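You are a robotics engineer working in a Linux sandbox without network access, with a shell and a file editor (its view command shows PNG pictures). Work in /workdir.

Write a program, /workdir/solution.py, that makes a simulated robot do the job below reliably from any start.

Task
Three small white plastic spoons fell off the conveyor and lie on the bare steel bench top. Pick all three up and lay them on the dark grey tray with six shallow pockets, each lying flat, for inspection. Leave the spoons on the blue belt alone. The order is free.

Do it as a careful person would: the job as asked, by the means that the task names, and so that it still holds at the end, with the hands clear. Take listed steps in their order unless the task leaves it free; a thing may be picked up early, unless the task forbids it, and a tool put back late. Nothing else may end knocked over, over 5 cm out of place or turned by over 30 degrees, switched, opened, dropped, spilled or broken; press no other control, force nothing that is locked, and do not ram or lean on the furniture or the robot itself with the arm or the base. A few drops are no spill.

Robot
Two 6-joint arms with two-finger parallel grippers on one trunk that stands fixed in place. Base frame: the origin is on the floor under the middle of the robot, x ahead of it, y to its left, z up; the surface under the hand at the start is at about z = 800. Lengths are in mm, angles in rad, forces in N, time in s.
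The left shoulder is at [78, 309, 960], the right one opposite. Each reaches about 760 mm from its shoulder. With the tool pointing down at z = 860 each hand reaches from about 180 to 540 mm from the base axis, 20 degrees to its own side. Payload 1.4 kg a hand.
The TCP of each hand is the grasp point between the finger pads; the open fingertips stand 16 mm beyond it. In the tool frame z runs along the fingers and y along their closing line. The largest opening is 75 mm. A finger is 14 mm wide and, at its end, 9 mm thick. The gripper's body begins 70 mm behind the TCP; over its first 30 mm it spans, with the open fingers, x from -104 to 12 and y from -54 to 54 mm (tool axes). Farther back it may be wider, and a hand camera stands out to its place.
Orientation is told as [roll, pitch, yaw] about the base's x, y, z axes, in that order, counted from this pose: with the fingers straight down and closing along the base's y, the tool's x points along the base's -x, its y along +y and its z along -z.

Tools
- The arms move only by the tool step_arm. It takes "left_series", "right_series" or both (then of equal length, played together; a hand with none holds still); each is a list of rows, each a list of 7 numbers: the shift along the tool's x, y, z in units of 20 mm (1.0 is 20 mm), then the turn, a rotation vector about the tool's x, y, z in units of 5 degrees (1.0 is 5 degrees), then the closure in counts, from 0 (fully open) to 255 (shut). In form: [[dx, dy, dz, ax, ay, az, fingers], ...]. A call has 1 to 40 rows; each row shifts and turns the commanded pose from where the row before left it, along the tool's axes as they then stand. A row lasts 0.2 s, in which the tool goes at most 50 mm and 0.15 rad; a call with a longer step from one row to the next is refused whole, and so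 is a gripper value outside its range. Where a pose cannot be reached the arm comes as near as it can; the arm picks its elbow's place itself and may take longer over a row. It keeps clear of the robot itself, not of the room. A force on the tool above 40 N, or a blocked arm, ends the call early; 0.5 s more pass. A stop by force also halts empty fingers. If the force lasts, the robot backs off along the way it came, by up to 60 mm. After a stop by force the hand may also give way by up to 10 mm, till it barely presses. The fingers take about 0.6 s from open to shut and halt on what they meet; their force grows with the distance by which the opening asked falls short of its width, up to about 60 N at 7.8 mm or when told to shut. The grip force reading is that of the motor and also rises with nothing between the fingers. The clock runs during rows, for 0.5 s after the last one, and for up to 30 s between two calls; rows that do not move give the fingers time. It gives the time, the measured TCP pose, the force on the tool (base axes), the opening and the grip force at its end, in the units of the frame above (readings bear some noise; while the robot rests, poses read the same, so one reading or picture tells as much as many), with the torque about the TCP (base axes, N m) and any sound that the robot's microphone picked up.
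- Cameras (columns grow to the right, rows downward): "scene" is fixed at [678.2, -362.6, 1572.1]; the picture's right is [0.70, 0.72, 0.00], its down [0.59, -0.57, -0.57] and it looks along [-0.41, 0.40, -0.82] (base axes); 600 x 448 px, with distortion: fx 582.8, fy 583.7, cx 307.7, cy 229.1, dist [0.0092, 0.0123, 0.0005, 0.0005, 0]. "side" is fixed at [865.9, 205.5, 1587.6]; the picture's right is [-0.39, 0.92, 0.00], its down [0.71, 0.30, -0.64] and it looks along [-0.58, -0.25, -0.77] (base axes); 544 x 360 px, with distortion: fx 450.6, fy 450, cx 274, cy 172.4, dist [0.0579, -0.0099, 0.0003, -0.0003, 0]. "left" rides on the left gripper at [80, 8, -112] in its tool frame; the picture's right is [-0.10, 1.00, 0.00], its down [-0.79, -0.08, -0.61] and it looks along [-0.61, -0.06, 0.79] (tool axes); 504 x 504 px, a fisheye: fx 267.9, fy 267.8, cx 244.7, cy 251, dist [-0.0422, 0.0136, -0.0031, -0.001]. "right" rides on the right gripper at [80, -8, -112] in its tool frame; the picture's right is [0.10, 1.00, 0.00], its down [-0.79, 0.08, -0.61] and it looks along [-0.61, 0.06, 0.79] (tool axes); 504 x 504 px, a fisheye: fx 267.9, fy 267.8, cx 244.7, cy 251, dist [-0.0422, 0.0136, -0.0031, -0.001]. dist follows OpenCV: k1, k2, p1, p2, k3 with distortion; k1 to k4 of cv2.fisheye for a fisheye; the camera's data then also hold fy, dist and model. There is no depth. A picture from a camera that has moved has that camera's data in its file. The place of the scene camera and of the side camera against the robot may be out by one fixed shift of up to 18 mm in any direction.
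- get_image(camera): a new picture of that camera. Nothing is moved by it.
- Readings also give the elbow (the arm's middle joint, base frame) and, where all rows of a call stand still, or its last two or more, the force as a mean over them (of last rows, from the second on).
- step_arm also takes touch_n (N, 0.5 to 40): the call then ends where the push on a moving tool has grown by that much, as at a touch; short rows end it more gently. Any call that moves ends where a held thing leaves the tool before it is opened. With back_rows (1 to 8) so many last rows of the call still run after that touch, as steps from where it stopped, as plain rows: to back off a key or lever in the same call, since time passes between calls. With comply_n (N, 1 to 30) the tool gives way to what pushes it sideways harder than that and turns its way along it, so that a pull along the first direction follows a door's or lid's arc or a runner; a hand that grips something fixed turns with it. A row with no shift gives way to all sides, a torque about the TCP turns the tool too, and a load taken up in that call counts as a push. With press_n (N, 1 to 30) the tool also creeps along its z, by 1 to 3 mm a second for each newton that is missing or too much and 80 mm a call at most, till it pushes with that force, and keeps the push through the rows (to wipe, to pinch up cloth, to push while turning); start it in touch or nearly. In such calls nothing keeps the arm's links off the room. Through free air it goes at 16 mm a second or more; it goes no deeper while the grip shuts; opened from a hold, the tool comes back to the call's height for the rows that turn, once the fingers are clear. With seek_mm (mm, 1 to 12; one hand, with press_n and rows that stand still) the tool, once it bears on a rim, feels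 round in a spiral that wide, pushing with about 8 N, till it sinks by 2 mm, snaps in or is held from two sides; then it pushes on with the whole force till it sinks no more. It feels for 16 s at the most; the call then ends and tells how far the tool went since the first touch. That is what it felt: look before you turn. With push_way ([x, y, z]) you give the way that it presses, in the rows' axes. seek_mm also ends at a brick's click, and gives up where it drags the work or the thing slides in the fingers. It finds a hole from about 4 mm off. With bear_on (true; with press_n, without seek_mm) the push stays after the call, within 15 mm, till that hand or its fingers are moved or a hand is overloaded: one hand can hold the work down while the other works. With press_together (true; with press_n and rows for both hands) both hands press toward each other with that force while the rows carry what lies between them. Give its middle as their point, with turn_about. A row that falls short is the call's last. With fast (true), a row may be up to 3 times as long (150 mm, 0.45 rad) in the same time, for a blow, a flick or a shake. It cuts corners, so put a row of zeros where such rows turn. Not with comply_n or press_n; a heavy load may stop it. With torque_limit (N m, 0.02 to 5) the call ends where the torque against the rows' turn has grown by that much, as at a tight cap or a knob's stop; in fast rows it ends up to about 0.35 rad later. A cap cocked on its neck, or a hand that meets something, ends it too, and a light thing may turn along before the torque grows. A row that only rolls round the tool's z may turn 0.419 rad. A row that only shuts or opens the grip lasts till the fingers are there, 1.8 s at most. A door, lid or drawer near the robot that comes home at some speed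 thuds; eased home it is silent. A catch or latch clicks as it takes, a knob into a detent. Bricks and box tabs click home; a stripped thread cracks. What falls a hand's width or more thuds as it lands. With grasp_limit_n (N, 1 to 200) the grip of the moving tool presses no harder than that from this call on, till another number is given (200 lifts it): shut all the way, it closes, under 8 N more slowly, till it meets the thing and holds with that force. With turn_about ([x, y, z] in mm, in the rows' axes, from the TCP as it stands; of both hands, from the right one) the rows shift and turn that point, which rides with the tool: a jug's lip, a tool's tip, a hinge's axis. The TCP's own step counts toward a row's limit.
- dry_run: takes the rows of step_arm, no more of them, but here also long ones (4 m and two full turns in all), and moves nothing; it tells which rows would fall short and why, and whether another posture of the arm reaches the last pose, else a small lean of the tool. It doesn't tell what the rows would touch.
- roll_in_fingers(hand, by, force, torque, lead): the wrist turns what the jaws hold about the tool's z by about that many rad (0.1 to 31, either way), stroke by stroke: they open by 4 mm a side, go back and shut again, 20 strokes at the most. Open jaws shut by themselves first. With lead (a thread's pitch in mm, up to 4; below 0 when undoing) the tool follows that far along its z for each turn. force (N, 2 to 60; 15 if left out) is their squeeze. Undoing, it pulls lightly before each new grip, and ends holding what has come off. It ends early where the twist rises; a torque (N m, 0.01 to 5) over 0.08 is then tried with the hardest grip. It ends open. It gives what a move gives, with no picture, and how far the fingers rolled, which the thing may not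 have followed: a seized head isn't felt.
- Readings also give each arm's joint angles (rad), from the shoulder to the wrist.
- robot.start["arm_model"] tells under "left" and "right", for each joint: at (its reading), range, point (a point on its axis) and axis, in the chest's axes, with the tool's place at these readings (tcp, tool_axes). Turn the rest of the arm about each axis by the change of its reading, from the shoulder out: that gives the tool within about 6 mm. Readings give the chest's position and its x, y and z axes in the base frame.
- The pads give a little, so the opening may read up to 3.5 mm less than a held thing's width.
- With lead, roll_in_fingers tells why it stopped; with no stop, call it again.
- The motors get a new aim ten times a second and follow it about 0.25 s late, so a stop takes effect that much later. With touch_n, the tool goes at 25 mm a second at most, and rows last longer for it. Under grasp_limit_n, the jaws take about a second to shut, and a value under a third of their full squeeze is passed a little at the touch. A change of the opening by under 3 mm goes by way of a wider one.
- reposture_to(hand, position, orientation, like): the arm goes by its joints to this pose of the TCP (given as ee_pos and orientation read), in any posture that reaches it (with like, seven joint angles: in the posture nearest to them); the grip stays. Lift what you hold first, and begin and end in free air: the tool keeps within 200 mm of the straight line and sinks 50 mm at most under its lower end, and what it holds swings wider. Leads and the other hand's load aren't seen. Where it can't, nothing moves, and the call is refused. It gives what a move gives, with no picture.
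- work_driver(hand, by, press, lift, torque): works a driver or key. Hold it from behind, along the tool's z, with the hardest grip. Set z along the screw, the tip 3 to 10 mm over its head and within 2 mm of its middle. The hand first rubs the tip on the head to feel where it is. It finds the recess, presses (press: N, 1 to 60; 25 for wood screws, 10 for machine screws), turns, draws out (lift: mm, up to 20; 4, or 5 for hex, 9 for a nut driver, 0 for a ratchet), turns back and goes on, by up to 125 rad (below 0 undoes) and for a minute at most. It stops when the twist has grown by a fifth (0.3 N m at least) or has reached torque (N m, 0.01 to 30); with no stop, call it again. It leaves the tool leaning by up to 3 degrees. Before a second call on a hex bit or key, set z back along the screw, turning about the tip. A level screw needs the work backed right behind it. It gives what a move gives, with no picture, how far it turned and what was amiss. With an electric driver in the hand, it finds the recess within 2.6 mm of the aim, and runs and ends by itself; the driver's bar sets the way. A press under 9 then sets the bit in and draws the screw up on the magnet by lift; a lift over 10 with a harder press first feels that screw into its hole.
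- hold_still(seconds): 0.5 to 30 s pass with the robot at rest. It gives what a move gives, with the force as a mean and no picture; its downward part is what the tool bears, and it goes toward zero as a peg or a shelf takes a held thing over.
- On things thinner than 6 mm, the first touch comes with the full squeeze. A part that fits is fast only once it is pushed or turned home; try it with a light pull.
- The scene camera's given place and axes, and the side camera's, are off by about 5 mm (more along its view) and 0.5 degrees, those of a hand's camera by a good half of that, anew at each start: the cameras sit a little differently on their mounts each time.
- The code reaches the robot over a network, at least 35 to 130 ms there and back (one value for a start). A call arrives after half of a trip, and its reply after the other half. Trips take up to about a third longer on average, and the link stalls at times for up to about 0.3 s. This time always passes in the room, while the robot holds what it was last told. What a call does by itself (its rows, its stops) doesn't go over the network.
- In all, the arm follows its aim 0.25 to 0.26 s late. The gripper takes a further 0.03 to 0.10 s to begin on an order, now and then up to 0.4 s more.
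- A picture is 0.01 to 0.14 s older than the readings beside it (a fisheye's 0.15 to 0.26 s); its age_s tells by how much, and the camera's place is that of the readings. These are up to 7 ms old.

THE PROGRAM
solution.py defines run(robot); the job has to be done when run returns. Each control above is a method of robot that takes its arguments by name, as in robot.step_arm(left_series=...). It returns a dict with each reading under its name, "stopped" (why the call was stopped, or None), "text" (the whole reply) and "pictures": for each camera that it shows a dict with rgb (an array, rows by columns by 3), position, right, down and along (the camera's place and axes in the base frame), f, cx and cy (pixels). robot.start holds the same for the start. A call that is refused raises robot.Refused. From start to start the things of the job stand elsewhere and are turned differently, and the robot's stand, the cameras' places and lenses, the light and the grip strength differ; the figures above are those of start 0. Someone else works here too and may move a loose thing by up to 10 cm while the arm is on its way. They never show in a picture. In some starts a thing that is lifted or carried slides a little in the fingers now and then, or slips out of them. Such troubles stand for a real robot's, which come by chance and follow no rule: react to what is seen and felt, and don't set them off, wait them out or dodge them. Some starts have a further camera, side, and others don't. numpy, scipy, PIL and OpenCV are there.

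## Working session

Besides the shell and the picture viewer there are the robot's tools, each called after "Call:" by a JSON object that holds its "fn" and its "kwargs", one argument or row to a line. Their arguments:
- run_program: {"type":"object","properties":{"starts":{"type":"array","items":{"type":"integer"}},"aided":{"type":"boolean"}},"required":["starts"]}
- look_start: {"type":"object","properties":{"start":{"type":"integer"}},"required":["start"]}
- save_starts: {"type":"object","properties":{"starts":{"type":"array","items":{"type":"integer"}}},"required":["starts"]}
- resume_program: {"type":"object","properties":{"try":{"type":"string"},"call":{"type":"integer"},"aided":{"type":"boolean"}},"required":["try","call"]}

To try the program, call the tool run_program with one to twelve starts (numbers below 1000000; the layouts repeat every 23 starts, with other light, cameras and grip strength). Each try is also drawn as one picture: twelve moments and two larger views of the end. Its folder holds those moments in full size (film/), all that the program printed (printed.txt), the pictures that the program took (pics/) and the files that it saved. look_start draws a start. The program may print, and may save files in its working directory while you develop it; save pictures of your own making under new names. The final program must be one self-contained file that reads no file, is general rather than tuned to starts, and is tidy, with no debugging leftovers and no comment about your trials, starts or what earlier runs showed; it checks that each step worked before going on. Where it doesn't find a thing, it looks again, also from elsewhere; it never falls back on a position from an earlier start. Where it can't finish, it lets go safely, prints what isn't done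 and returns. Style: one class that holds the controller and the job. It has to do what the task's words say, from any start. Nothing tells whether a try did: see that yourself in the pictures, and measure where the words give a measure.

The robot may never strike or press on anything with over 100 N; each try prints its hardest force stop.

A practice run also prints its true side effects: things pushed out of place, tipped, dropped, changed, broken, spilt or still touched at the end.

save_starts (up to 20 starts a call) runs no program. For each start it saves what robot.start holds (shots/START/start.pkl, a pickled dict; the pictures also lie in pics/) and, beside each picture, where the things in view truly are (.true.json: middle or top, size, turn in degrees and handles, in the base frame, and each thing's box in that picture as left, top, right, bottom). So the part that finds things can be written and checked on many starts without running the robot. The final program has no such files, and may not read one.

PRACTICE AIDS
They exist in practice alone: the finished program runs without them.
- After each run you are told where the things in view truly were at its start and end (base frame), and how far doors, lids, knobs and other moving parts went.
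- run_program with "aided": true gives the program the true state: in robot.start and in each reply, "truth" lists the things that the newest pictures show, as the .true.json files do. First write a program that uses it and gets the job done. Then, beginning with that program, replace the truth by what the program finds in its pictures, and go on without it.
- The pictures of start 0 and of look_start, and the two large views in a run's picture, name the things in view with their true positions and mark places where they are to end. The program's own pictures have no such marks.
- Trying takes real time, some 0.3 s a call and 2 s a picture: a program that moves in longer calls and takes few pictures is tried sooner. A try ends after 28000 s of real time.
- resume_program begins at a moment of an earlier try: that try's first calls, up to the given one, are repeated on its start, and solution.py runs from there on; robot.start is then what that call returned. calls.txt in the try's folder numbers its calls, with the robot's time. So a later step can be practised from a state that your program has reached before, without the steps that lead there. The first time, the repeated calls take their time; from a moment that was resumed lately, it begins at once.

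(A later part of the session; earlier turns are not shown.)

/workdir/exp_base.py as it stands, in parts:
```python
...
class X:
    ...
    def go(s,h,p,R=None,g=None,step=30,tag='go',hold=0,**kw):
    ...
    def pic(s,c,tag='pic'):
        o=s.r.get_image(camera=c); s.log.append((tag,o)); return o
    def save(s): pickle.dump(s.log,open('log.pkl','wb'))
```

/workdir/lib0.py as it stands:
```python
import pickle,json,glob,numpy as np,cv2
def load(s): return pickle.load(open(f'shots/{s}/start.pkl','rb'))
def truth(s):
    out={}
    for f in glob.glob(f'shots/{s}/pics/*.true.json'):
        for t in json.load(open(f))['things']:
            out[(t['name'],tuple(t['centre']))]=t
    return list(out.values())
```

View /workdir/v/a.png

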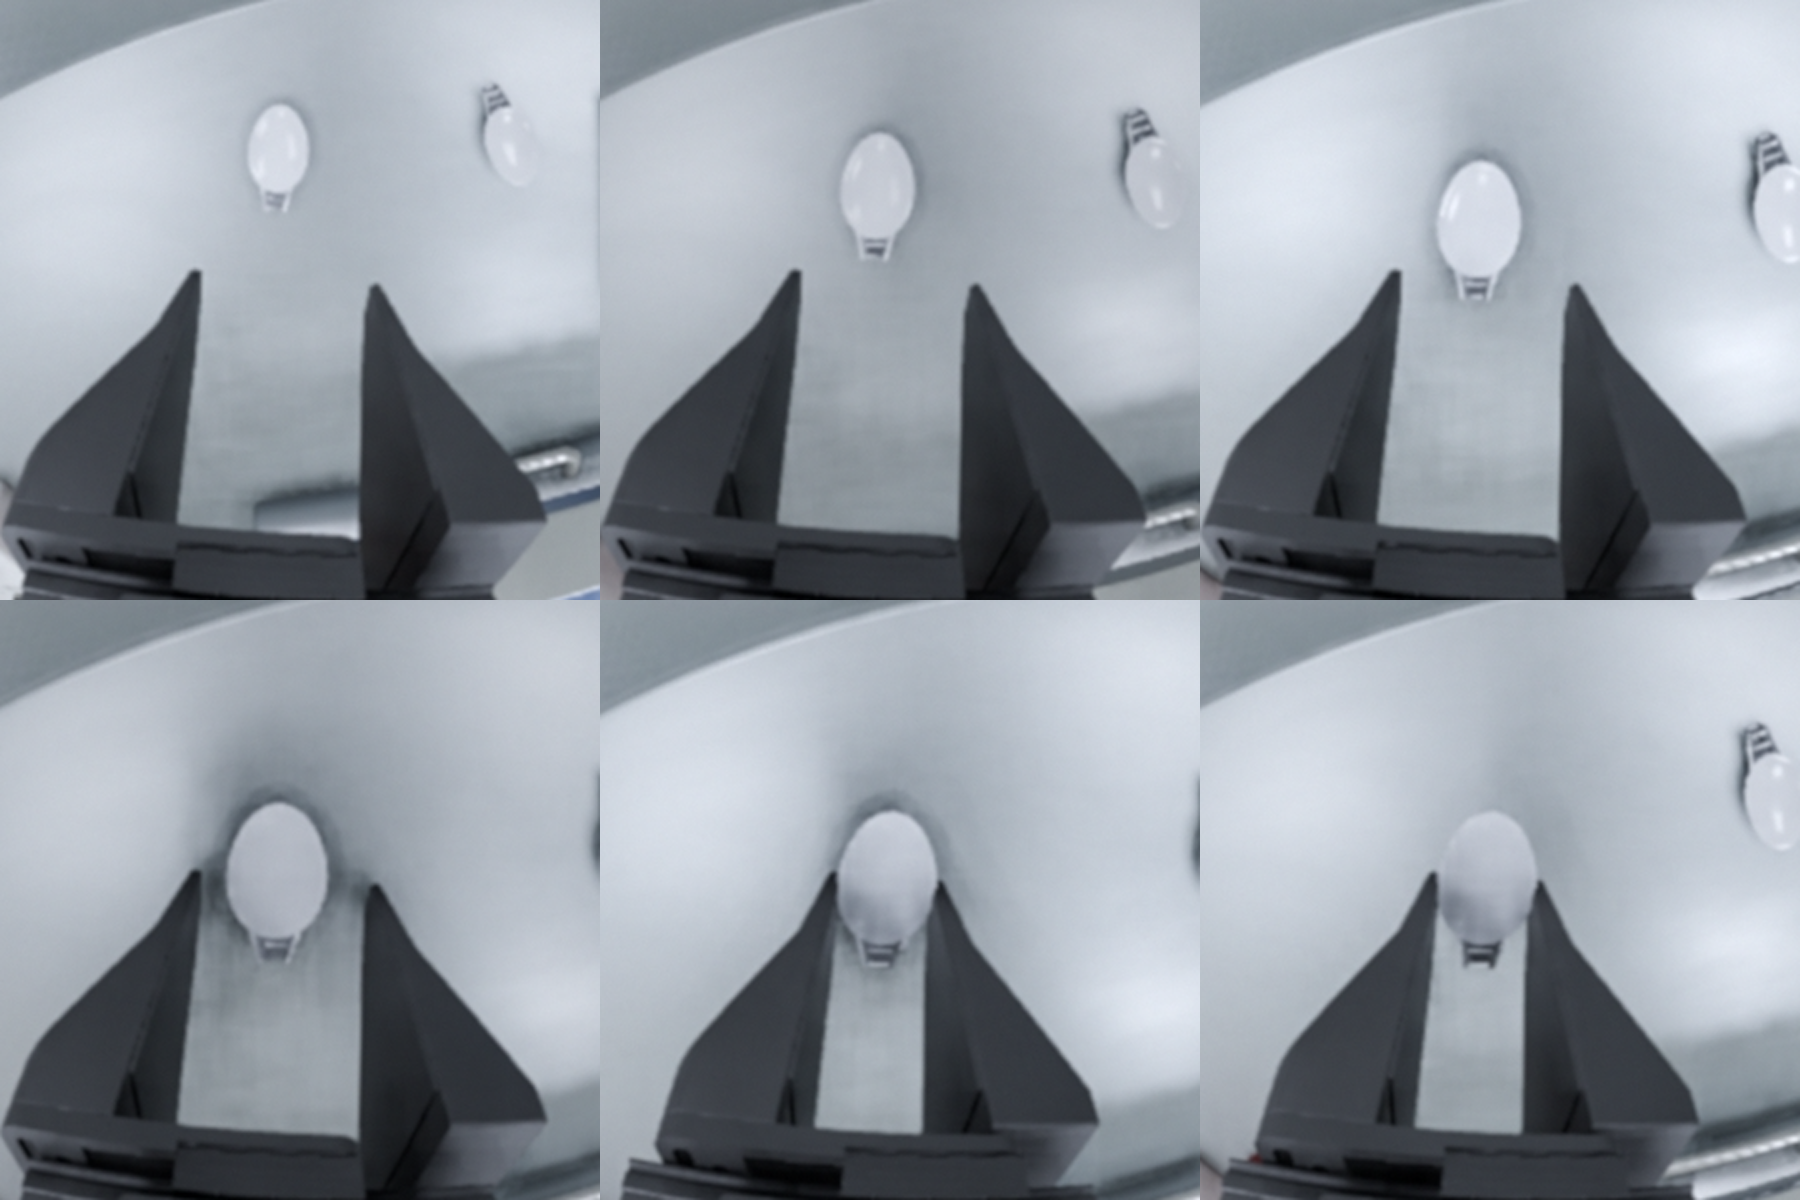

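```bash
cd /workdir; cat > kin.py <<'E'
import numpy as np, math
from scipy.spatial.transform import Rotation as Rot
R0=np.diag([-1.,1,-1])
def rot(rpy): return Rot.from_euler('xyz',rpy).as_matrix()@R0
def rodr(v):
    import cv2
    return cv2.Rodrigues(np.asarray(v,float))[0]
class Arm:
    def __init__(s,start,h):
        m=start['arm_model'][h]; k=[i for i,a in enumerate(m['axis']) if np.linalg.norm(a)>.5]; s.k=k
        A=np.array(start['chest axes']).T; c=np.array(start['chest position'])
        s.at=np.array(m['at'])[k]; s.rng=np.array(m['range'])[k]
        s.pt=np.array(m['point'])[k]@A.T+c; s.ax=np.array(m['axis'])[k]@A.T
        s.ax/=np.linalg.norm(s.ax,axis=1)[:,None]
        s.tcp=A@m['tcp']+c; s.R=A@np.array(m['tool_axes']).T
    def fk(s,q):
        R=np.eye(3); t=np.zeros(3); P=[];X=[]
        for i in range(6):
            P.append(R@s.pt[i]+t); X.append(R@s.ax[i])
            Q=rodr(s.ax[i]*(q[i]-s.at[i])); t=t+R@(s.pt[i]-Q@s.pt[i]); R=R@Q
        p=R@s.tcp+t; P=np.array(P);X=np.array(X)
        return p,R@s.R,np.vstack([np.cross(X,p-P).T,X.T])
    def ik(s,p,R,q=None):
        q=s.at.copy() if q is None else np.array(q)
        W=np.array([1,1,1,200,200,200.])
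        for _ in range(60):
            a,B,J=s.fk(q); e=np.r_[p-a,Rot.from_matrix(R@B.T).as_rotvec()]*W
            if np.linalg.norm(e)<.1: break
            J=J*W[:,None]; d=np.linalg.solve(J.T@J+100*np.eye(6),J.T@e)
            q=np.clip(q+d*min(1,.4/abs(d).max()),s.rng[:,0],s.rng[:,1])
        return q,np.linalg.norm(e)
E
python3 -c "
from lib0 import *
from kin import *
import pickle
L=pickle.load(open('runs/003_start0/log.pkl','rb'))
a=Arm(L[0][1],'right')
for t,o in L[:8]:
    if 'right_ee_pos' in o:
        p,R,_=a.fk(np.array(o['right_joint angles'])[a.k]); print((p-o['right_ee_pos']).round(1),Rot.from_matrix(R@rot(o['right_orientation']).T).as_rotvec().round(3))
for s in range(23):
    d=load(s); T=truth(s); A={h:Arm(d,h) for h in('left','right')}
    tr=[t for t in T if t['name']=='sample tray'][0]
    def ok(h,c,yaw,z):
        out=[]
        for k in(-2,-1,0,1,2):
            y=math.radians(yaw)+k*math.pi
            if abs(y)>2.9: continue
            q0=A[h].at.copy(); q0[5]=0
            q,e=A[h].ik(np.array([c[0],c[1],z]),rot([0,0,y]),q0)
            if e<1: out.append(q[2])
        return max(out) if out else None
    line=f'{s} '
    for t in T:
        if t['name']=='plastic spoon' and t['centre'][2]<820:
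            line+=f\"{t['centre'][:2]}:\"+''.join(h[0] if ok(h,t['centre'],t['yaw'],816) and ok(h,t['centre'],t['yaw'],880) else '-' for h in A)+' '
    y=math.radians(tr['yaw']); u=np.array([math.cos(y),math.sin(y)]); v=np.array([-u[1],u[0]])
    for h in A:
        line+=h+' '+''.join('x' if ok(h,tr['centre'][:2]+u*i*36.5+v*j*37,tr['yaw'],827) and ok(h,tr['centre'][:2]+u*i*36.5+v*j*37,tr['yaw'],880) else '-' for i in(-1,1) for j in(-1,0,1))+' '
    print(line)
"
```

```text
[-0.2  0.   0.1] [-0.002  0.    -0.001]
[0.3 0.  0.5] [ 0.001 -0.004 -0.   ]
[-0.2  0.1  0. ] [ 0.001 -0.002 -0.   ]
[-0.1 -0.1 -0.4] [ 0.     0.001 -0.   ]
[-0.  -0.1 -0.2] [ 0.001  0.001 -0.   ]
0 [538.0, 152.0]:-- [382.0, -265.0]:-r [392.0, -158.0]:-r left xx---- right x--xxx 
1 [303.0, 42.0]:lr [402.0, -186.0]:-r [294.0, -184.0]:-r left ---xxx right ------ 
2 [426.0, 174.0]:l- [466.0, -157.0]:-r [342.0, -206.0]:-r left xxxxxx right ----xx 
3 [272.0, 61.0]:lr [333.0, -265.0]:-r [262.0, -317.0]:-r left x--xxx right xxxxxx 
4 [244.0, 74.0]:lr [392.0, -174.0]:-r [353.0, -318.0]:-r left xxxxxx right xxxxxx 
5 [470.0, 235.0]:l- [301.0, 5.0]:lr [428.0, -97.0]:-r left x--xxx right -----x 
6 [382.0, 164.0]:l- [493.0, -77.0]:-r [421.0, -160.0]:-r left xxxxxx right xxxxxx 
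7 [383.0, 197.0]:l- [481.0, -236.0]:-r [279.0, -71.0]:lr left --x--- right xxxxx- 
8 [414.0, 90.0]:l- [470.0, -67.0]:-r [341.0, -268.0]:-r left xxxxxx right xxxxxx 
9 [400.0, 232.0]:l- [455.0, -257.0]:-r [391.0, -315.0]:-r left ----xx right xxxxxx 
10 [422.0, 236.0]:l- [358.0, -78.0]:-r [343.0, -238.0]:-r left xxxxxx right --xxxx 
11 [410.0, 226.0]:l- [321.0, -155.0]:-r [322.0, -257.0]:-r left ---xxx right xxxxxx 
12 [502.0, 173.0]:l- [321.0, -105.0]:lr [378.0, -223.0]:-r left xxxxxx right xxxx-- 
13 [317.0, 291.0]:l- [340.0, -209.0]:-r [285.0, -120.0]:lr left xxxxxx right xxxxxx 
14 [341.0, 210.0]:l- [528.0, -102.0]:-r [387.0, -236.0]:-r left xxx--- right xxxxxx 
15 [332.0, 113.0]:lr [461.0, -191.0]:-r [337.0, -204.0]:-r left ---xxx right xxxxxx 
16 [527.0, 224.0]:-- [431.0, -288.0]:-r [338.0, -137.0]:-r left ------ right xxx--- 
17 [350.0, 135.0]:l- [271.0, -306.0]:-r [287.0, -172.0]:-r left xxxxxx right xxxxxx 
18 [403.0, 229.0]:l- [497.0, -137.0]:-r [360.0, -236.0]:-r left xxx--x right xxxxx- 
19 [425.0, 184.0]:l- [348.0, -238.0]:-r [408.0, -53.0]:-r left xxxxxx right x----- 
20 [573.0, 139.0]:-- [486.0, -189.0]:-r [364.0, -284.0]:-r left xx-xxx right --xxxx 
21 [361.0, 173.0]:l- [487.0, -250.0]:-r [381.0, -271.0]:-r left xxxx-- right xxxxxx 
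22 [466.0, 128.0]:l- [399.0, -224.0]:-r [325.0, -260.0]:-r left xxxxxx right xxxxxx 
```

View /workdir/runs/003_start0/film.png

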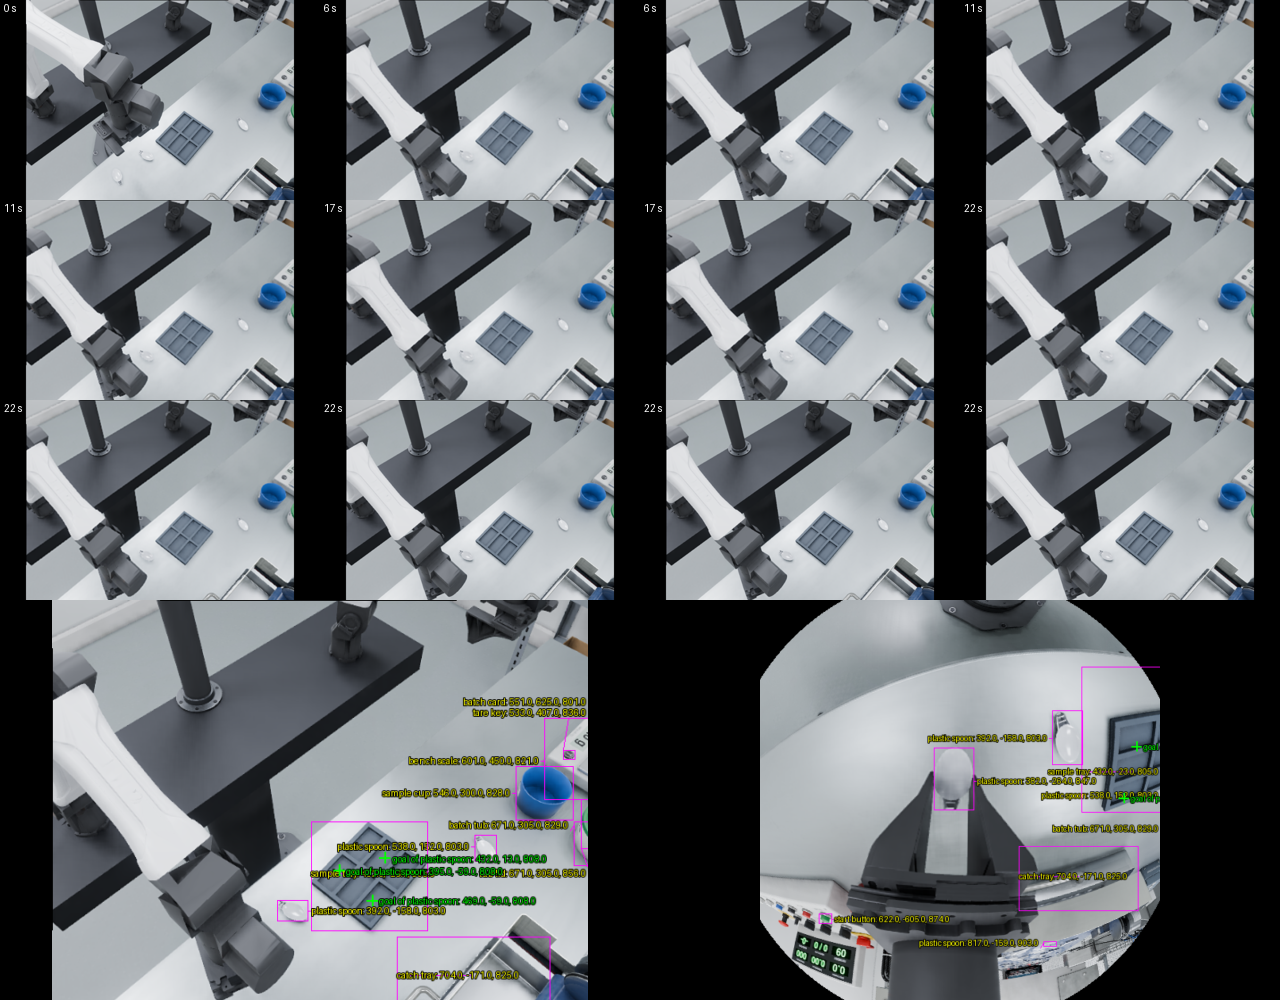

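```bash
cd /workdir; cat >> kin.py <<'E'
def tool(yaw,lean=0.,roll=0.):
    return Rot.from_euler('xyz',[roll,-lean,yaw]).as_matrix()@R0
def reach(arm,p,yaw,lean):
    base=arm.pt[0]; az=math.atan2(p[1]-base[1],p[0]-base[0])
    if abs(yaw-az)>2.4: return None
    q=arm.at.copy(); 
    a0=math.atan2(*(arm.pt[3]-base)[1::-1]); q[0]+=(az-a0)*arm.ax[0][2]
    q[1:]=[.7,2.0,.7,1.57,np.clip((yaw-az)*arm.ax[5][2],-2,2)]
    q,e=arm.ik(np.array(p,float),tool(yaw,lean),q)
    if e>1 or q[2]>2.85 or abs(q[5])>1.95: return None
    return q
E
python3 -c "
from lib0 import *
from kin import *
print(tool(0,.3)[:,2])
for s in range(23):
    d=load(s); T=truth(s); A={h:Arm(d,h) for h in('left','right')}
    tr=[t for t in T if t['name']=='sample tray'][0]
    def ml(h,c,yaw,z):
        for l in range(0,41,5):
          for k in(-2,-1,0,1,2):
            y=math.radians(yaw)+k*math.pi
            if reach(A[h],[c[0],c[1],z],y,math.radians(l)) is not None and reach(A[h],[c[0],c[1],z+45],y,math.radians(l)) is not None: return f'{l:2d}'
        return '--'
    line=f'{s:2d} '
    for t in T:
        if t['name']=='plastic spoon' and t['centre'][2]<820:
            line+='/'.join(ml(h,t['centre'],t['yaw'],816) for h in A)+'  '
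    y=math.radians(tr['yaw']); u=np.array([math.cos(y),math.sin(y)]); v=np.array([-u[1],u[0]])
    for h in A:
        line+=h+' '+' '.join(ml(h,tr['centre'][:2]+u*i*36.5+v*j*37,tr['yaw'],827) for i in(-1,1) for j in(-1,0,1))+'  '
    print(line)
"
```

```text
[ 0.29552021  0.         -0.95533649]
 0 10/--  --/ 0  --/ 0  left  0  0  5 10 15 25  right  0  0 15  0  0  0  
 1  0/ 0  35/ 0  20/ 0  left  5  5 10  0  0  0  right -- 35 25 30 20 10  
 2  0/--  35/ 0  30/ 0  left  0  0  0  0  0  0  right 30 15  5 15  0  0  
 3  0/ 0  --/ 0  --/ 0  left  0  5 15  0  0  0  right  0  0  0  0  0  0  
 4  0/ 0  35/ 0  --/ 0  left  0  0  0  0  0  0  right  0  0  0  0  0  0  
 5  0/--   0/ 0  --/ 0  left  0  5 10  0  0  0  right 30 20 10 10  5  0  
 6  0/30  35/ 0  30/ 0  left  0  0  0  0  0  0  right  0  0  0  0  0  0  
 7  0/--  --/ 0   0/ 0  left 10  5  0 25 20 15  right  0  0  0  0  0  0  
 8  0/15  25/ 0  40/ 0  left  0  0  0  0  0  0  right  0  0  0  0  0  0  
 9  0/--  --/ 0  --/ 0  left 20 15  5  5  0  0  right  0  0  0  0  0  0  
10  0/--   5/ 0  35/ 0  left  0  0  0  0  0  0  right 15  5  0  0  0  0  
11  0/--  --/ 0  35/ 0  left 10  5  5  0  0  0  right  0  0  0  0  0  0  
12  0/--   0/ 0  --/ 0  left  0  0  0  0  0  0  right  0  0  0  0  5 15  
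13  0/--  --/ 0   0/ 0  left  0  0  0  0  0  0  right  0  0  0  0  0  0  
14  0/30  40/ 0  --/ 0  left  0  0  0  5  5  5  right  0  0  0  0  0  0  
15  0/ 0  40/ 0  --/ 0  left  5  5  5  0  0  0  right  0  0  0  0  0  0  
16  0/--  --/ 0  15/ 0  left -- 35 25 -- -- 40  right  0  0  0 10 15 15  
17  0/15  40/ 0  15/ 0  left  0  0  0  0  0  0  right  0  0  0  0  0  0  
18  0/40  35/ 0  --/ 0  left  0  0  0 10  5  0  right  0  0  0  0  0  5  
19  0/40  --/ 0   5/ 0  left  0  0  0  0  0  0  right  0  0 15 10 20 30  
20 20/--  --/ 0  --/ 0  left  0  0  5  0  0  0  right 15  5  0  0  0  0  
21  0/25  --/ 0  --/ 0  left  0  0  0  0  5 10  right  0  0  0  0  0  0  
22  0/35  --/ 0  40/ 0  left  0  0  0  0  0  0  right  0  0  0  0  0  0  
```

```bash
cd /workdir; cat kin.py > exp2.py; sed -n '2,$p' exp_base.py | grep -v '^R0=\|^def rot' >> exp2.py; cat >> exp2.py <<'E'
import pickle
def best(A,h,c,yaw,z,leans):
    for l in leans:
        o=[]
        for k in(-2,-1,0,1,2):
            y=yaw+k*math.pi
            q=reach(A[h],[c[0],c[1],z],y,math.radians(l))
            if q is not None and reach(A[h],[c[0],c[1],z+70],y,math.radians(l)) is not None: o.append((abs(q[5]),y))
        if o: return min(o)[1],math.radians(l)
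def run(robot):
    x=X(robot); A={h:Arm(robot.start,h) for h in('left','right')}
    rng=np.random.default_rng(int(abs(robot.start['left_ee_pos'][1]*10)))
    try:
        T=robot.start['truth']
        sp=[t for t in T if t['name']=='plastic spoon' and t['centre'][2]<820]
        tr=[t for t in T if t['name']=='sample tray'][0]
        sg={'left':1,'right':-1}
        def via(h,p,y,l):
            p0,R=x.cmd[h]; y0=math.atan2(-R[0,1],R[1,1])
            if abs(y0-y)>2: x.go(h,(p0+p)/2,tool((y0+y)/2,l/2),step=40)
            x.go(h,p,tool(y,l),step=40,hold=1)
        for h in A: x.go(h,[260,330*sg[h],990],tool(0),step=40,g=100,hold=1); x.pic(h,'park')
        x.pic('scene','park')
        if 'side' in robot.start['pictures']: x.pic('side','park')
        y=math.radians(tr['yaw']); u=np.array([math.cos(y),math.sin(y)]); v=np.array([-u[1],u[0]])
        pk=[tr['centre'][:2]+u*i*36.5+v*j*37 for i in(-1,1) for j in(-1,0,1)]
        for h in A:
            via(h,np.array([310,110*sg[h],990]),0,0); x.pic(h,'survey')
            for t in sp:
                c=t['centre']
                if (c[1]>-20)!=(h=='left'): continue
                b=best(A,h,c,math.radians(t['yaw']),830,[int(rng.choice([0,0,10,20])),10,20,25])
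                if b is None: continue
                via(h,np.array([c[0],c[1],900]),*b); x.pic(h,'spoon')
                via(h,np.array([c[0],c[1],840]),*b); x.pic(h,'spoon')
                via(h,np.array([c[0],c[1],900]),*b)
            n=0
            for i in rng.permutation(6):
                b=best(A,h,pk[i],y,840,[[0,20][n],10,20,25])
                if b is None: continue
                via(h,np.array([*pk[i],910]),*b); x.pic(h,'tray')
                via(h,np.array([*pk[i],850]),*b); x.pic(h,'tray')
                via(h,np.array([*pk[i],910]),*b)
                n+=1
                if n==2: break
            via(h,np.array([260,330*sg[h],990]),0,0)
    finally: x.save()
E
sed -i "s/^            print(tag,'t'.*/            if o['stopped']: print(tag,o['stopped'])/" exp2.py; cp exp2.py solution.py
```

```text
(no output)
```

Call:
{"fn": "run_program", "kwargs": {
  "starts": [1,2,4,5,7,9,16,20],
  "aided": true
}}

```text
start 1: the program ran to its end; ended at 49 s after 47 calls; force stops 0; side effects: none; picture: runs/004_start1/film.png
truly, at the start (base frame, mm): plastic spoon middle [303.0, 42.0, 803.0], turned -76.0 degrees; sample tray middle [457.0, 80.0, 805.0], turned 174.0 degrees; plastic spoon middle [402.0, -186.0, 803.0], turned 151.0 degrees; plastic spoon middle [294.0, -184.0, 803.0], turned 162.0 degrees; sample cup middle [560.0, 300.0, 828.0], turned -90.0 degrees; catch tray middle [654.0, -171.0, 825.0], turned -90.0 degrees; measuring wheel middle [715.0, -6.0, 932.0], turned to -0.0 degrees (shut 0.0, open 360.0); tare key middle [547.0, 407.0, 836.0], slid to -0.0 (shut 0.0, open 2.0); encoder arm middle [731.0, 31.0, 929.0], turned to -0.0 degrees (shut 0.0, open 100.0); tub lid middle [685.0, 305.0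, 856.0], turned -90.0 degrees; batch tub middle [685.0, 305.0, 829.0], turned -90.0 degrees
truly, at the end (base frame, mm): plastic spoon middle [303.0, 42.0, 803.0], turned -76.0 degrees; sample tray middle [457.0, 80.0, 805.0], turned 174.0 degrees; plastic spoon middle [482.0, -242.0, 803.0], turned 152.0 degrees; plastic spoon middle [294.0, -184.0, 803.0], turned 162.0 degrees; tare key middle [547.0, 407.0, 836.0], slid to -0.0 (shut 0.0, open 2.0); sample cup middle [560.0, 300.0, 828.0], turned -90.0 degrees; scrap cup middle [575.0, -485.0, 828.0], turned -90.0 degrees; bench scale middle [615.0, 450.0, 821.0], turned -90.0 degrees; start button middle [572.0, -605.0, 874.0], slid to -0.0 (shut 0.0, open 4.0); tub lid middle [685.0, 305.0, 856.0], turned -90.0 degrees
truly, parts that move: measuring wheel turns from 0 (shut) to 360 (open) degrees: -0 at the start, -0 to -0 on the way, -0 at the end; tare key slides from 0 (shut) to 2 (open) mm: -0 at the start, -0 to -0 on the way, -0 at the end; encoder arm turns from 0 (shut) to 100 (open) degrees: -0 at the start, -0 to -0 on the way, -0 at the end; start button slides from 0 (shut) to 4 (open) mm: -0 at the start, -0 to -0 on the way, -0 at the end

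start 2: the program ran to its end; ended at 49 s after 48 calls; force stops 0; side effects: none; picture: runs/004_start2/film.png
truly, at the start (base frame, mm): plastic spoon middle [426.0, 174.0, 803.0], turned -16.0 degrees; sample tray middle [404.0, 67.0, 805.0], turned 170.0 degrees; plastic spoon middle [466.0, -157.0, 803.0], turned -73.0 degrees; plastic spoon middle [342.0, -206.0, 803.0], turned -46.0 degrees; sample cup middle [535.0, 350.0, 828.0], turned -90.0 degrees; measuring wheel middle [665.0, 44.0, 932.0], turned to -0.0 degrees (shut 0.0, open 360.0); encoder arm middle [681.0, 81.0, 929.0], turned to -0.0 degrees (shut 0.0, open 100.0); tare key middle [522.0, 457.0, 836.0], slid to -0.0 (shut 0.0, open 2.0); catch tray middle [604.0, -121.0, 825.0], turned -90.0 degrees; tub lid middle [660.0, 355.0, 856.0], turned -90.0 degrees
truly, at the end (base frame, mm): plastic spoon middle [426.0, 174.0, 803.0], turned -16.0 degrees; sample tray middle [404.0, 67.0, 805.0], turned 170.0 degrees; plastic spoon middle [466.0, -157.0, 803.0], turned -73.0 degrees; plastic spoon middle [342.0, -206.0, 803.0], turned -46.0 degrees; sample cup middle [535.0, 350.0, 828.0], turned -90.0 degrees; tare key middle [522.0, 457.0, 836.0], slid to -0.0 (shut 0.0, open 2.0); scrap cup middle [525.0, -435.0, 828.0], turned -90.0 degrees; start button middle [522.0, -555.0, 874.0], slid to -0.0 (shut 0.0, open 4.0); stop button middle [522.0, -625.0, 874.0], slid to -0.0 (shut 0.0, open 4.0); bench scale middle [590.0, 500.0, 821.0], turned -90.0 degrees; speed dial middle [595.0, -555.0, 883.0], turned to 0.0 degrees (shut 0.0, open 120.0); scorched spoon middle [614.0, -456.0, 807.0], turned 86.0 degrees; tub lid middle [660.0, 355.0, 856.0], turned -90.0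 degrees; batch tub middle [660.0, 355.0, 829.0], turned -90.0 degrees; inspection dish middle [645.0, -425.0, 808.0], turned -90.0 degrees
truly, parts that move: measuring wheel turns from 0 (shut) to 360 (open) degrees: -0 at the start, -0 to -0 on the way, -0 at the end; encoder arm turns from 0 (shut) to 100 (open) degrees: -0 at the start, -0 to -0 on the way, -0 at the end; tare key slides from 0 (shut) to 2 (open) mm: -0 at the start, -0 to -0 on the way, -0 at the end; start button slides from 0 (shut) to 4 (open) mm: -0 at the start, -0 to -0 on the way, -0 at the end; stop button slides from 0 (shut) to 4 (open) mm: -0 at the start, -0 to -0 on the way, -0 at the end; speed dial turns from 0 (shut) to 120 (open) degrees: 0 at the start, 0 to 0 on the way, 0 at the end

start 4: the program ran to its end; ended at 41 s after 47 calls; force stops 0; side effects: none; picture: runs/004_start4/film.png
truly, at the start (base frame, mm): plastic spoon middle [244.0, 74.0, 803.0], turned 175.0 degrees; sample tray middle [275.0, -75.0, 805.0], turned 179.0 degrees; plastic spoon middle [392.0, -174.0, 803.0], turned 179.0 degrees; plastic spoon middle [353.0, -318.0, 803.0], turned 174.0 degrees; scrap cup middle [525.0, -485.0, 828.0], turned -90.0 degrees; catch tray middle [604.0, -171.0, 825.0], turned -90.0 degrees; start button middle [522.0, -605.0, 874.0], slid to -0.0 (shut 0.0, open 4.0); measuring wheel middle [665.0, -6.0, 932.0], turned to -0.0 degrees (shut 0.0, open 360.0); scorched spoon middle [614.0, -506.0, 807.0], turned 86.0 degrees; sample cup middle [496.0, 300.0, 828.0], turned -90.0 degrees; inspection dish middle [645.0, -475.0, 808.0], turned -90.0 degrees; encoder arm middle [681.0, 31.0, 929.0], turned to -0.0 degrees (shut 0.0, open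 100.0); speed dial middle [595.0, -605.0, 883.0], turned to 0.0 degrees (shut 0.0, open 120.0); plastic spoon middle [717.0, -159.0, 903.0], turned -125.0 degrees; stop button middle [522.0, -675.0, 874.0], slid to -0.0 (shut 0.0, open 4.0)
truly, at the end (base frame, mm): plastic spoon middle [244.0, 74.0, 803.0], turned 175.0 degrees; sample tray middle [275.0, -75.0, 805.0], turned 179.0 degrees; plastic spoon middle [392.0, -174.0, 803.0], turned 179.0 degrees; plastic spoon middle [353.0, -318.0, 803.0], turned 174.0 degrees; tare key middle [483.0, 407.0, 836.0], slid to -0.0 (shut 0.0, open 2.0); sample cup middle [496.0, 300.0, 828.0], turned -90.0 degrees; scrap cup middle [525.0, -485.0, 828.0], turned -90.0 degrees; bench scale middle [551.0, 450.0, 821.0], turned -90.0 degrees; tub lid middle [621.0, 305.0, 856.0], turned -90.0 degrees; start button middle [522.0, -605.0, 874.0], slid to -0.0 (shut 0.0, open 4.0); batch tub middle [621.0, 305.0, 829.0], turned -90.0 degrees; batch card middle [501.0, 625.0, 801.0], turned -86.0 degrees; catch tray middle [604.0, -171.0, 825.0], turned -90.0 degrees; scorched spoon middle [614.0, -506.0, 807.0], turned 86.0 degrees; speed dial middle [595.0, -605.0, 883.0], turned to 0.0 degrees (shut 0.0, open 120.0); stop button middle [522.0, -675.0, 874.0], slid to -0.0 (shut 0.0, open 4.0)
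truly, parts that move: start button slides from 0 (shut) to 4 (open) mm: -0 at the start, -0 to -0 on the way, -0 at the end; measuring wheel turns from 0 (shut) to 360 (open) degrees: -0 at the start, -0 to -0 on the way, -0 at the end; encoder arm turns from 0 (shut) to 100 (open) degrees: -0 at the start, -0 to -0 on the way, -0 at the end; speed dial turns from 0 (shut) to 120 (open) degrees: 0 at the start, 0 to 0 on the way, 0 at the end; stop button slides from 0 (shut) to 4 (open) mm: -0 at the start, -0 to -0 on the way, -0 at the end; tare key slides from 0 (shut) to 2 (open) mm: -0 at the start, -0 to -0 on the way, -0 at the end

start 5: the program ran to its end; ended at 47 s after 47 calls; force stops 0; side effects: none; picture: runs/004_start5/film.png
truly, at the start (base frame, mm): plastic spoon middle [470.0, 235.0, 803.0], turned 178.0 degrees; sample tray middle [431.0, 44.0, 805.0], turned 177.0 degrees; plastic spoon middle [301.0, 5.0, 803.0], turned 135.0 degrees; plastic spoon middle [428.0, -97.0, 803.0], turned 40.0 degrees; tare key middle [483.0, 507.0, 836.0], slid to -0.0 (shut 0.0, open 2.0); sample cup middle [496.0, 400.0, 828.0], turned -90.0 degrees; bench scale middle [551.0, 550.0, 821.0], turned -90.0 degrees; batch card middle [501.0, 725.0, 801.0], turned -86.0 degrees; catch tray middle [654.0, -71.0, 825.0], turned -90.0 degrees; tub lid middle [621.0, 405.0, 856.0], turned -90.0 degrees; scrap cup middle [575.0, -385.0, 828.0], turned -90.0 degrees; batch tub middle [621.0, 405.0, 829.0], turned -90.0 degrees
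truly, at the end (base frame, mm): plastic spoon middle [470.0, 235.0, 803.0], turned 178.0 degrees; sample tray middle [431.0, 44.0, 805.0], turned 177.0 degrees; plastic spoon middle [301.0, 5.0, 803.0], turned 135.0 degrees; plastic spoon middle [428.0, -97.0, 803.0], turned 40.0 degrees; sample cup middle [496.0, 400.0, 828.0], turned -90.0 degrees; tare key middle [483.0, 507.0, 836.0], slid to -0.0 (shut 0.0, open 2.0); scrap cup middle [575.0, -385.0, 828.0], turned -90.0 degrees; start button middle [572.0, -505.0, 874.0], slid to -0.0 (shut 0.0, open 4.0); tub lid middle [621.0, 405.0, 856.0], turned -90.0 degrees; bench scale middle [551.0, 550.0, 821.0], turned -90.0 degrees; batch tub middle [621.0, 405.0, 829.0], turned -90.0 degrees; stop button middle [572.0, -575.0, 874.0], slid to -0.0 (shut 0.0, open 4.0); speed dial middle [645.0, -505.0, 883.0], turned to 0.0 degrees (shut 0.0, open 120.0); scorched spoon middle [664.0, -406.0, 807.0], turned 86.0 degrees
truly, parts that move: tare key slides from 0 (shut) to 2 (open) mm: -0 at the start, -0 to -0 on the way, -0 at the end; start button slides from 0 (shut) to 4 (open) mm: -0 at the start, -0 to -0 on the way, -0 at the end; stop button slides from 0 (shut) to 4 (open) mm: -0 at the start, -0 to -0 on the way, -0 at the end; speed dial turns from 0 (shut) to 120 (open) degrees: 0 at the start, 0 to 0 on the way, 0 at the end; measuring wheel turns from 0 (shut) to 360 (open) degrees: -0 at the start, -0 to -0 on the way, -0 at the end; encoder arm turns from 0 (shut) to 100 (open) degrees: -0 at the start, -0 to -0 on the way, -0 at the end

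start 7: the program ran to its end; ended at 48 s after 48 calls; force stops 0; side effects: none; picture: runs/004_start7/film.png
truly, at the start (base frame, mm): plastic spoon middle [383.0, 197.0, 803.0], turned -5.0 degrees; sample tray middle [416.0, -67.0, 805.0], turned -13.0 degrees; plastic spoon middle [481.0, -236.0, 803.0], turned -109.0 degrees; plastic spoon middle [279.0, -71.0, 803.0], turned -65.0 degrees; sample cup middle [491.0, 300.0, 828.0], turned -90.0 degrees; catch tray middle [654.0, -171.0, 825.0], turned -90.0 degrees; tare key middle [478.0, 407.0, 836.0], slid to -0.0 (shut 0.0, open 2.0); tub lid middle [616.0, 305.0, 856.0], turned -90.0 degrees; measuring wheel middle [715.0, -6.0, 932.0], turned to -0.0 degrees (shut 0.0, open 360.0)
truly, at the end (base frame, mm): plastic spoon middle [335.0, 252.0, 803.0], turned 4.0 degrees; sample tray middle [416.0, -67.0, 805.0], turned -13.0 degrees; plastic spoon middle [481.0, -236.0, 803.0], turned -109.0 degrees; plastic spoon middle [279.0, -71.0, 803.0], turned -65.0 degrees; tare key middle [478.0, 407.0, 836.0], slid to -0.0 (shut 0.0, open 2.0); sample cup middle [491.0, 300.0, 828.0], turned -90.0 degrees; bench scale middle [546.0, 450.0, 821.0], turned -90.0 degrees; tub lid middle [616.0, 305.0, 856.0], turned -90.0 degrees; scrap cup middle [575.0, -485.0, 828.0], turned -90.0 degrees; batch tub middle [616.0, 305.0, 829.0], turned -90.0 degrees; batch card middle [496.0, 625.0, 801.0], turned -86.0 degrees; start button middle [572.0, -605.0, 874.0], slid to -0.0 (shut 0.0, open 4.0)
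truly, parts that move: tare key slides from 0 (shut) to 2 (open) mm: -0 at the start, -0 to -0 on the way, -0 at the end; measuring wheel turns from 0 (shut) to 360 (open) degrees: -0 at the start, -0 to -0 on the way, -0 at the end; start button slides from 0 (shut) to 4 (open) mm: -0 at the start, -0 to -0 on the way, -0 at the end; encoder arm turns from 0 (shut) to 100 (open) degrees: -0 at the start, -0 to -0 on the way, -0 at the end

start 9: the program ran to its end; ended at 53 s after 48 calls; force stops 0; side effects: none; picture: runs/004_start9/film.png
truly, at the start (base frame, mm): plastic spoon middle [400.0, 232.0, 803.0], turned 168.0 degrees; sample tray middle [377.0, -71.0, 805.0], turned 88.0 degrees; plastic spoon middle [455.0, -257.0, 803.0], turned -62.0 degrees; plastic spoon middle [391.0, -315.0, 803.0], turned -61.0 degrees; scrap cup middle [625.0, -485.0, 828.0], turned -90.0 degrees; catch tray middle [704.0, -171.0, 825.0], turned -90.0 degrees; sample cup middle [591.0, 300.0, 828.0], turned -90.0 degrees
truly, at the end (base frame, mm): plastic spoon middle [400.0, 232.0, 803.0], turned 168.0 degrees; sample tray middle [377.0, -71.0, 805.0], turned 88.0 degrees; plastic spoon middle [455.0, -257.0, 803.0], turned -62.0 degrees; plastic spoon middle [391.0, -315.0, 803.0], turned -61.0 degrees; tare key middle [578.0, 407.0, 836.0], slid to -0.0 (shut 0.0, open 2.0); sample cup middle [591.0, 300.0, 828.0], turned -90.0 degrees; scrap cup middle [625.0, -485.0, 828.0], turned -90.0 degrees; bench scale middle [646.0, 450.0, 821.0], turned -90.0 degrees
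truly, parts that move: tare key slides from 0 (shut) to 2 (open) mm: -0 at the start, -0 to -0 on the way, -0 at the end; encoder arm turns from 0 (shut) to 100 (open) degrees: -0 at the start, -0 to -0 on the way, -0 at the end; measuring wheel turns from 0 (shut) to 360 (open) degrees: -0 at the start, -0 to -0 on the way, -0 at the end; start button slides from 0 (shut) to 4 (open) mm: -0 at the start, -0 to -0 on the way, -0 at the end; speed dial turns from 0 (shut) to 120 (open) degrees: 0 at the start, 0 to 0 on the way, 0 at the end; stop button slides from 0 (shut) to 4 (open) mm: -0 at the start, -0 to -0 on the way, -0 at the end

start 16: the program ran to its end; ended at 40 s after 37 calls; force stops 0; side effects: none; picture: runs/004_start16/film.png
truly, at the start (base frame, mm): plastic spoon middle [527.0, 224.0, 803.0], turned 16.0 degrees; sample tray middle [503.0, -108.0, 805.0], turned 6.0 degrees; plastic spoon middle [431.0, -288.0, 803.0], turned -114.0 degrees; plastic spoon middle [338.0, -137.0, 803.0], turned 134.0 degrees; tare key middle [587.0, 407.0, 836.0], slid to -0.0 (shut 0.0, open 2.0); sample cup middle [600.0, 300.0, 828.0], turned -90.0 degrees; bench scale middle [655.0, 450.0, 821.0], turned -90.0 degrees; batch card middle [605.0, 625.0, 801.0], turned -86.0 degrees; scrap cup middle [625.0, -485.0, 828.0], turned -90.0 degrees; catch tray middle [704.0, -171.0, 825.0], turned -90.0 degrees
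truly, at the end (base frame, mm): plastic spoon middle [527.0, 224.0, 803.0], turned 16.0 degrees; sample tray middle [503.0, -108.0, 805.0], turned 6.0 degrees; plastic spoon middle [431.0, -288.0, 803.0], turned -114.0 degrees; plastic spoon middle [338.0, -137.0, 803.0], turned 134.0 degrees; tare key middle [587.0, 407.0, 836.0], slid to -0.0 (shut 0.0, open 2.0); sample cup middle [600.0, 300.0, 828.0], turned -90.0 degrees; scrap cup middle [625.0, -485.0, 828.0], turned -90.0 degrees; bench scale middle [655.0, 450.0, 821.0], turned -90.0 degrees
truly, parts that move: tare key slides from 0 (shut) to 2 (open) mm: -0 at the start, -0 to -0 on the way, -0 at the end; encoder arm turns from 0 (shut) to 100 (open) degrees: -0 at the start, -0 to -0 on the way, -0 at the end; measuring wheel turns from 0 (shut) to 360 (open) degrees: -0 at the start, -0 to -0 on the way, -0 at the end; start button slides from 0 (shut) to 4 (open) mm: -0 at the start, -0 to -0 on the way, -0 at the end; speed dial turns from 0 (shut) to 120 (open) degrees: 0 at the start, 0 to 0 on the way, 0 at the end; stop button slides from 0 (shut) to 4 (open) mm: -0 at the start, -0 to -0 on the way, -0 at the end

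start 20: the program ran to its end; ended at 48 s after 47 calls; force stops 0; side effects: none; picture: runs/004_start20/film.png
truly, at the start (base frame, mm): plastic spoon middle [573.0, 139.0, 803.0], turned -156.0 degrees; sample tray middle [386.0, 27.0, 805.0], turned 179.0 degrees; plastic spoon middle [486.0, -189.0, 803.0], turned -20.0 degrees; plastic spoon middle [364.0, -284.0, 803.0], turned 148.0 degrees; tare key middle [562.0, 439.0, 836.0], slid to -0.0 (shut 0.0, open 2.0); sample cup middle [575.0, 332.0, 828.0], turned -90.0 degrees; bench scale middle [630.0, 482.0, 821.0], turned -90.0 degrees; catch tray middle [654.0, -171.0, 825.0], turned -90.0 degrees; batch card middle [580.0, 657.0, 801.0], turned -86.0 degrees
truly, at the end (base frame, mm): plastic spoon middle [573.0, 139.0, 803.0], turned -156.0 degrees; sample tray middle [386.0, 27.0, 805.0], turned 179.0 degrees; plastic spoon middle [486.0, -189.0, 803.0], turned -20.0 degrees; plastic spoon middle [364.0, -284.0, 803.0], turned 148.0 degrees; tare key middle [562.0, 439.0, 836.0], slid to -0.0 (shut 0.0, open 2.0); sample cup middle [575.0, 332.0, 828.0], turned -90.0 degrees; scrap cup middle [575.0, -485.0, 828.0], turned -90.0 degrees; start button middle [572.0, -605.0, 874.0], slid to -0.0 (shut 0.0, open 4.0); bench scale middle [630.0, 482.0, 821.0], turned -90.0 degrees
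truly, parts that move: tare key slides from 0 (shut) to 2 (open) mm: -0 at the start, -0 to -0 on the way, -0 at the end; start button slides from 0 (shut) to 4 (open) mm: -0 at the start, -0 to -0 on the way, -0 at the end; measuring wheel turns from 0 (shut) to 360 (open) degrees: -0 at the start, -0 to -0 on the way, -0 at the end; encoder arm turns from 0 (shut) to 100 (open) degrees: -0 at the start, -0 to -0 on the way, -0 at the end; speed dial turns from 0 (shut) to 120 (open) degrees: 0 at the start, 0 to 0 on the way, 0 at the end; stop button slides from 0 (shut) to 4 (open) mm: -0 at the start, -0 to -0 on the way, -0 at the end
```

```bash
cd /workdir; cat > geo.py <<'E'
import numpy as np, cv2, pickle, math, glob
from scipy.spatial.transform import Rotation as Rot
class Cam:
    def __init__(s,pic):
        s.pic=pic; s.rgb=pic['rgb']; s.pos=np.array(pic['position'],float)
        u,_,vt=np.linalg.svd(np.array([pic['right'],pic['down'],pic['along']]).T); s.R=u@vt
        s.f=np.array([pic['f'],pic.get('fy',pic['f'])]); s.c=np.array([pic['cx'],pic['cy']]); s.k=np.array(pic.get('dist',[0]*5),float); s.fish=pic.get('model')=='fisheye'
    def lens(s,q):
        x,y,z=q[...,0],q[...,1],q[...,2]; k=s.k
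        if s.fish:
            r=np.hypot(x,y)+1e-9; t=np.arctan2(r,z); t2=t*t
            g=t*(1+t2*(k[0]+t2*(k[1]+t2*(k[2]+t2*k[3]))))/r
            g=np.where(t<1.4,g,1e3)
            return np.stack([x*g,y*g],-1)*s.f+s.c
        z=np.maximum(z,1e-3); x=x/z;y=y/z;r2=np.minimum(x*x+y*y,4); g=1+r2*(k[0]+r2*(k[1]+r2*k[4]))
        return np.stack([x*g+2*k[2]*x*y+k[3]*(r2+2*x*x),y*g+k[2]*(r2+2*y*y)+2*k[3]*x*y],-1)*s.f+s.c
    def proj(s,P): return s.lens((np.asarray(P,float)-s.pos)@s.R)
    def ortho(s,c,yaw,size,res,z,img=None):
        a=(np.arange(int(size[0]/res))+.5)*res-size[0]/2; b=(np.arange(int(size[1]/res))+.5)*res-size[1]/2
        A,B=np.meshgrid(a,b); co,si=math.cos(yaw),math.sin(yaw)
        P=np.stack([c[0]+A*co-B*si,c[1]+A*si+B*co,A*0+z],-1); uv=s.proj(P).astype(np.float32)
        return cv2.remap(s.rgb if img is None else img,uv[...,0],uv[...,1],cv2.INTER_CUBIC)
def shots(run):
    L=pickle.load(open(run+'/log.pkl','rb')); last=L[0][1]; out=[]
    for t,o in L:
        if 'left_ee_pos' in o: last=o
        for c,p in o.get('pictures',{}).items(): out.append(dict(tag=t,cam=c,pic=p,read=last,truth=o.get('truth'),start=L[0][1],run=run))
    return out
def sheet(ims,n,name):
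    ims=list(ims)
    while len(ims)%n: ims.append(ims[0]*0)
    cv2.imwrite(name,np.vstack([np.hstack(ims[i:i+n]) for i in range(0,len(ims),n)])[...,::-1])
E
python3 -c "
from geo import *
S=shots('runs/004_start7')+shots('runs/004_start1')
ims=[s['pic']['rgb'][40:400,30:470] for s in S if s['tag']=='tray'][:12]
sheet(ims,4,'v/a.png')
"
```

```text
(no output)
```

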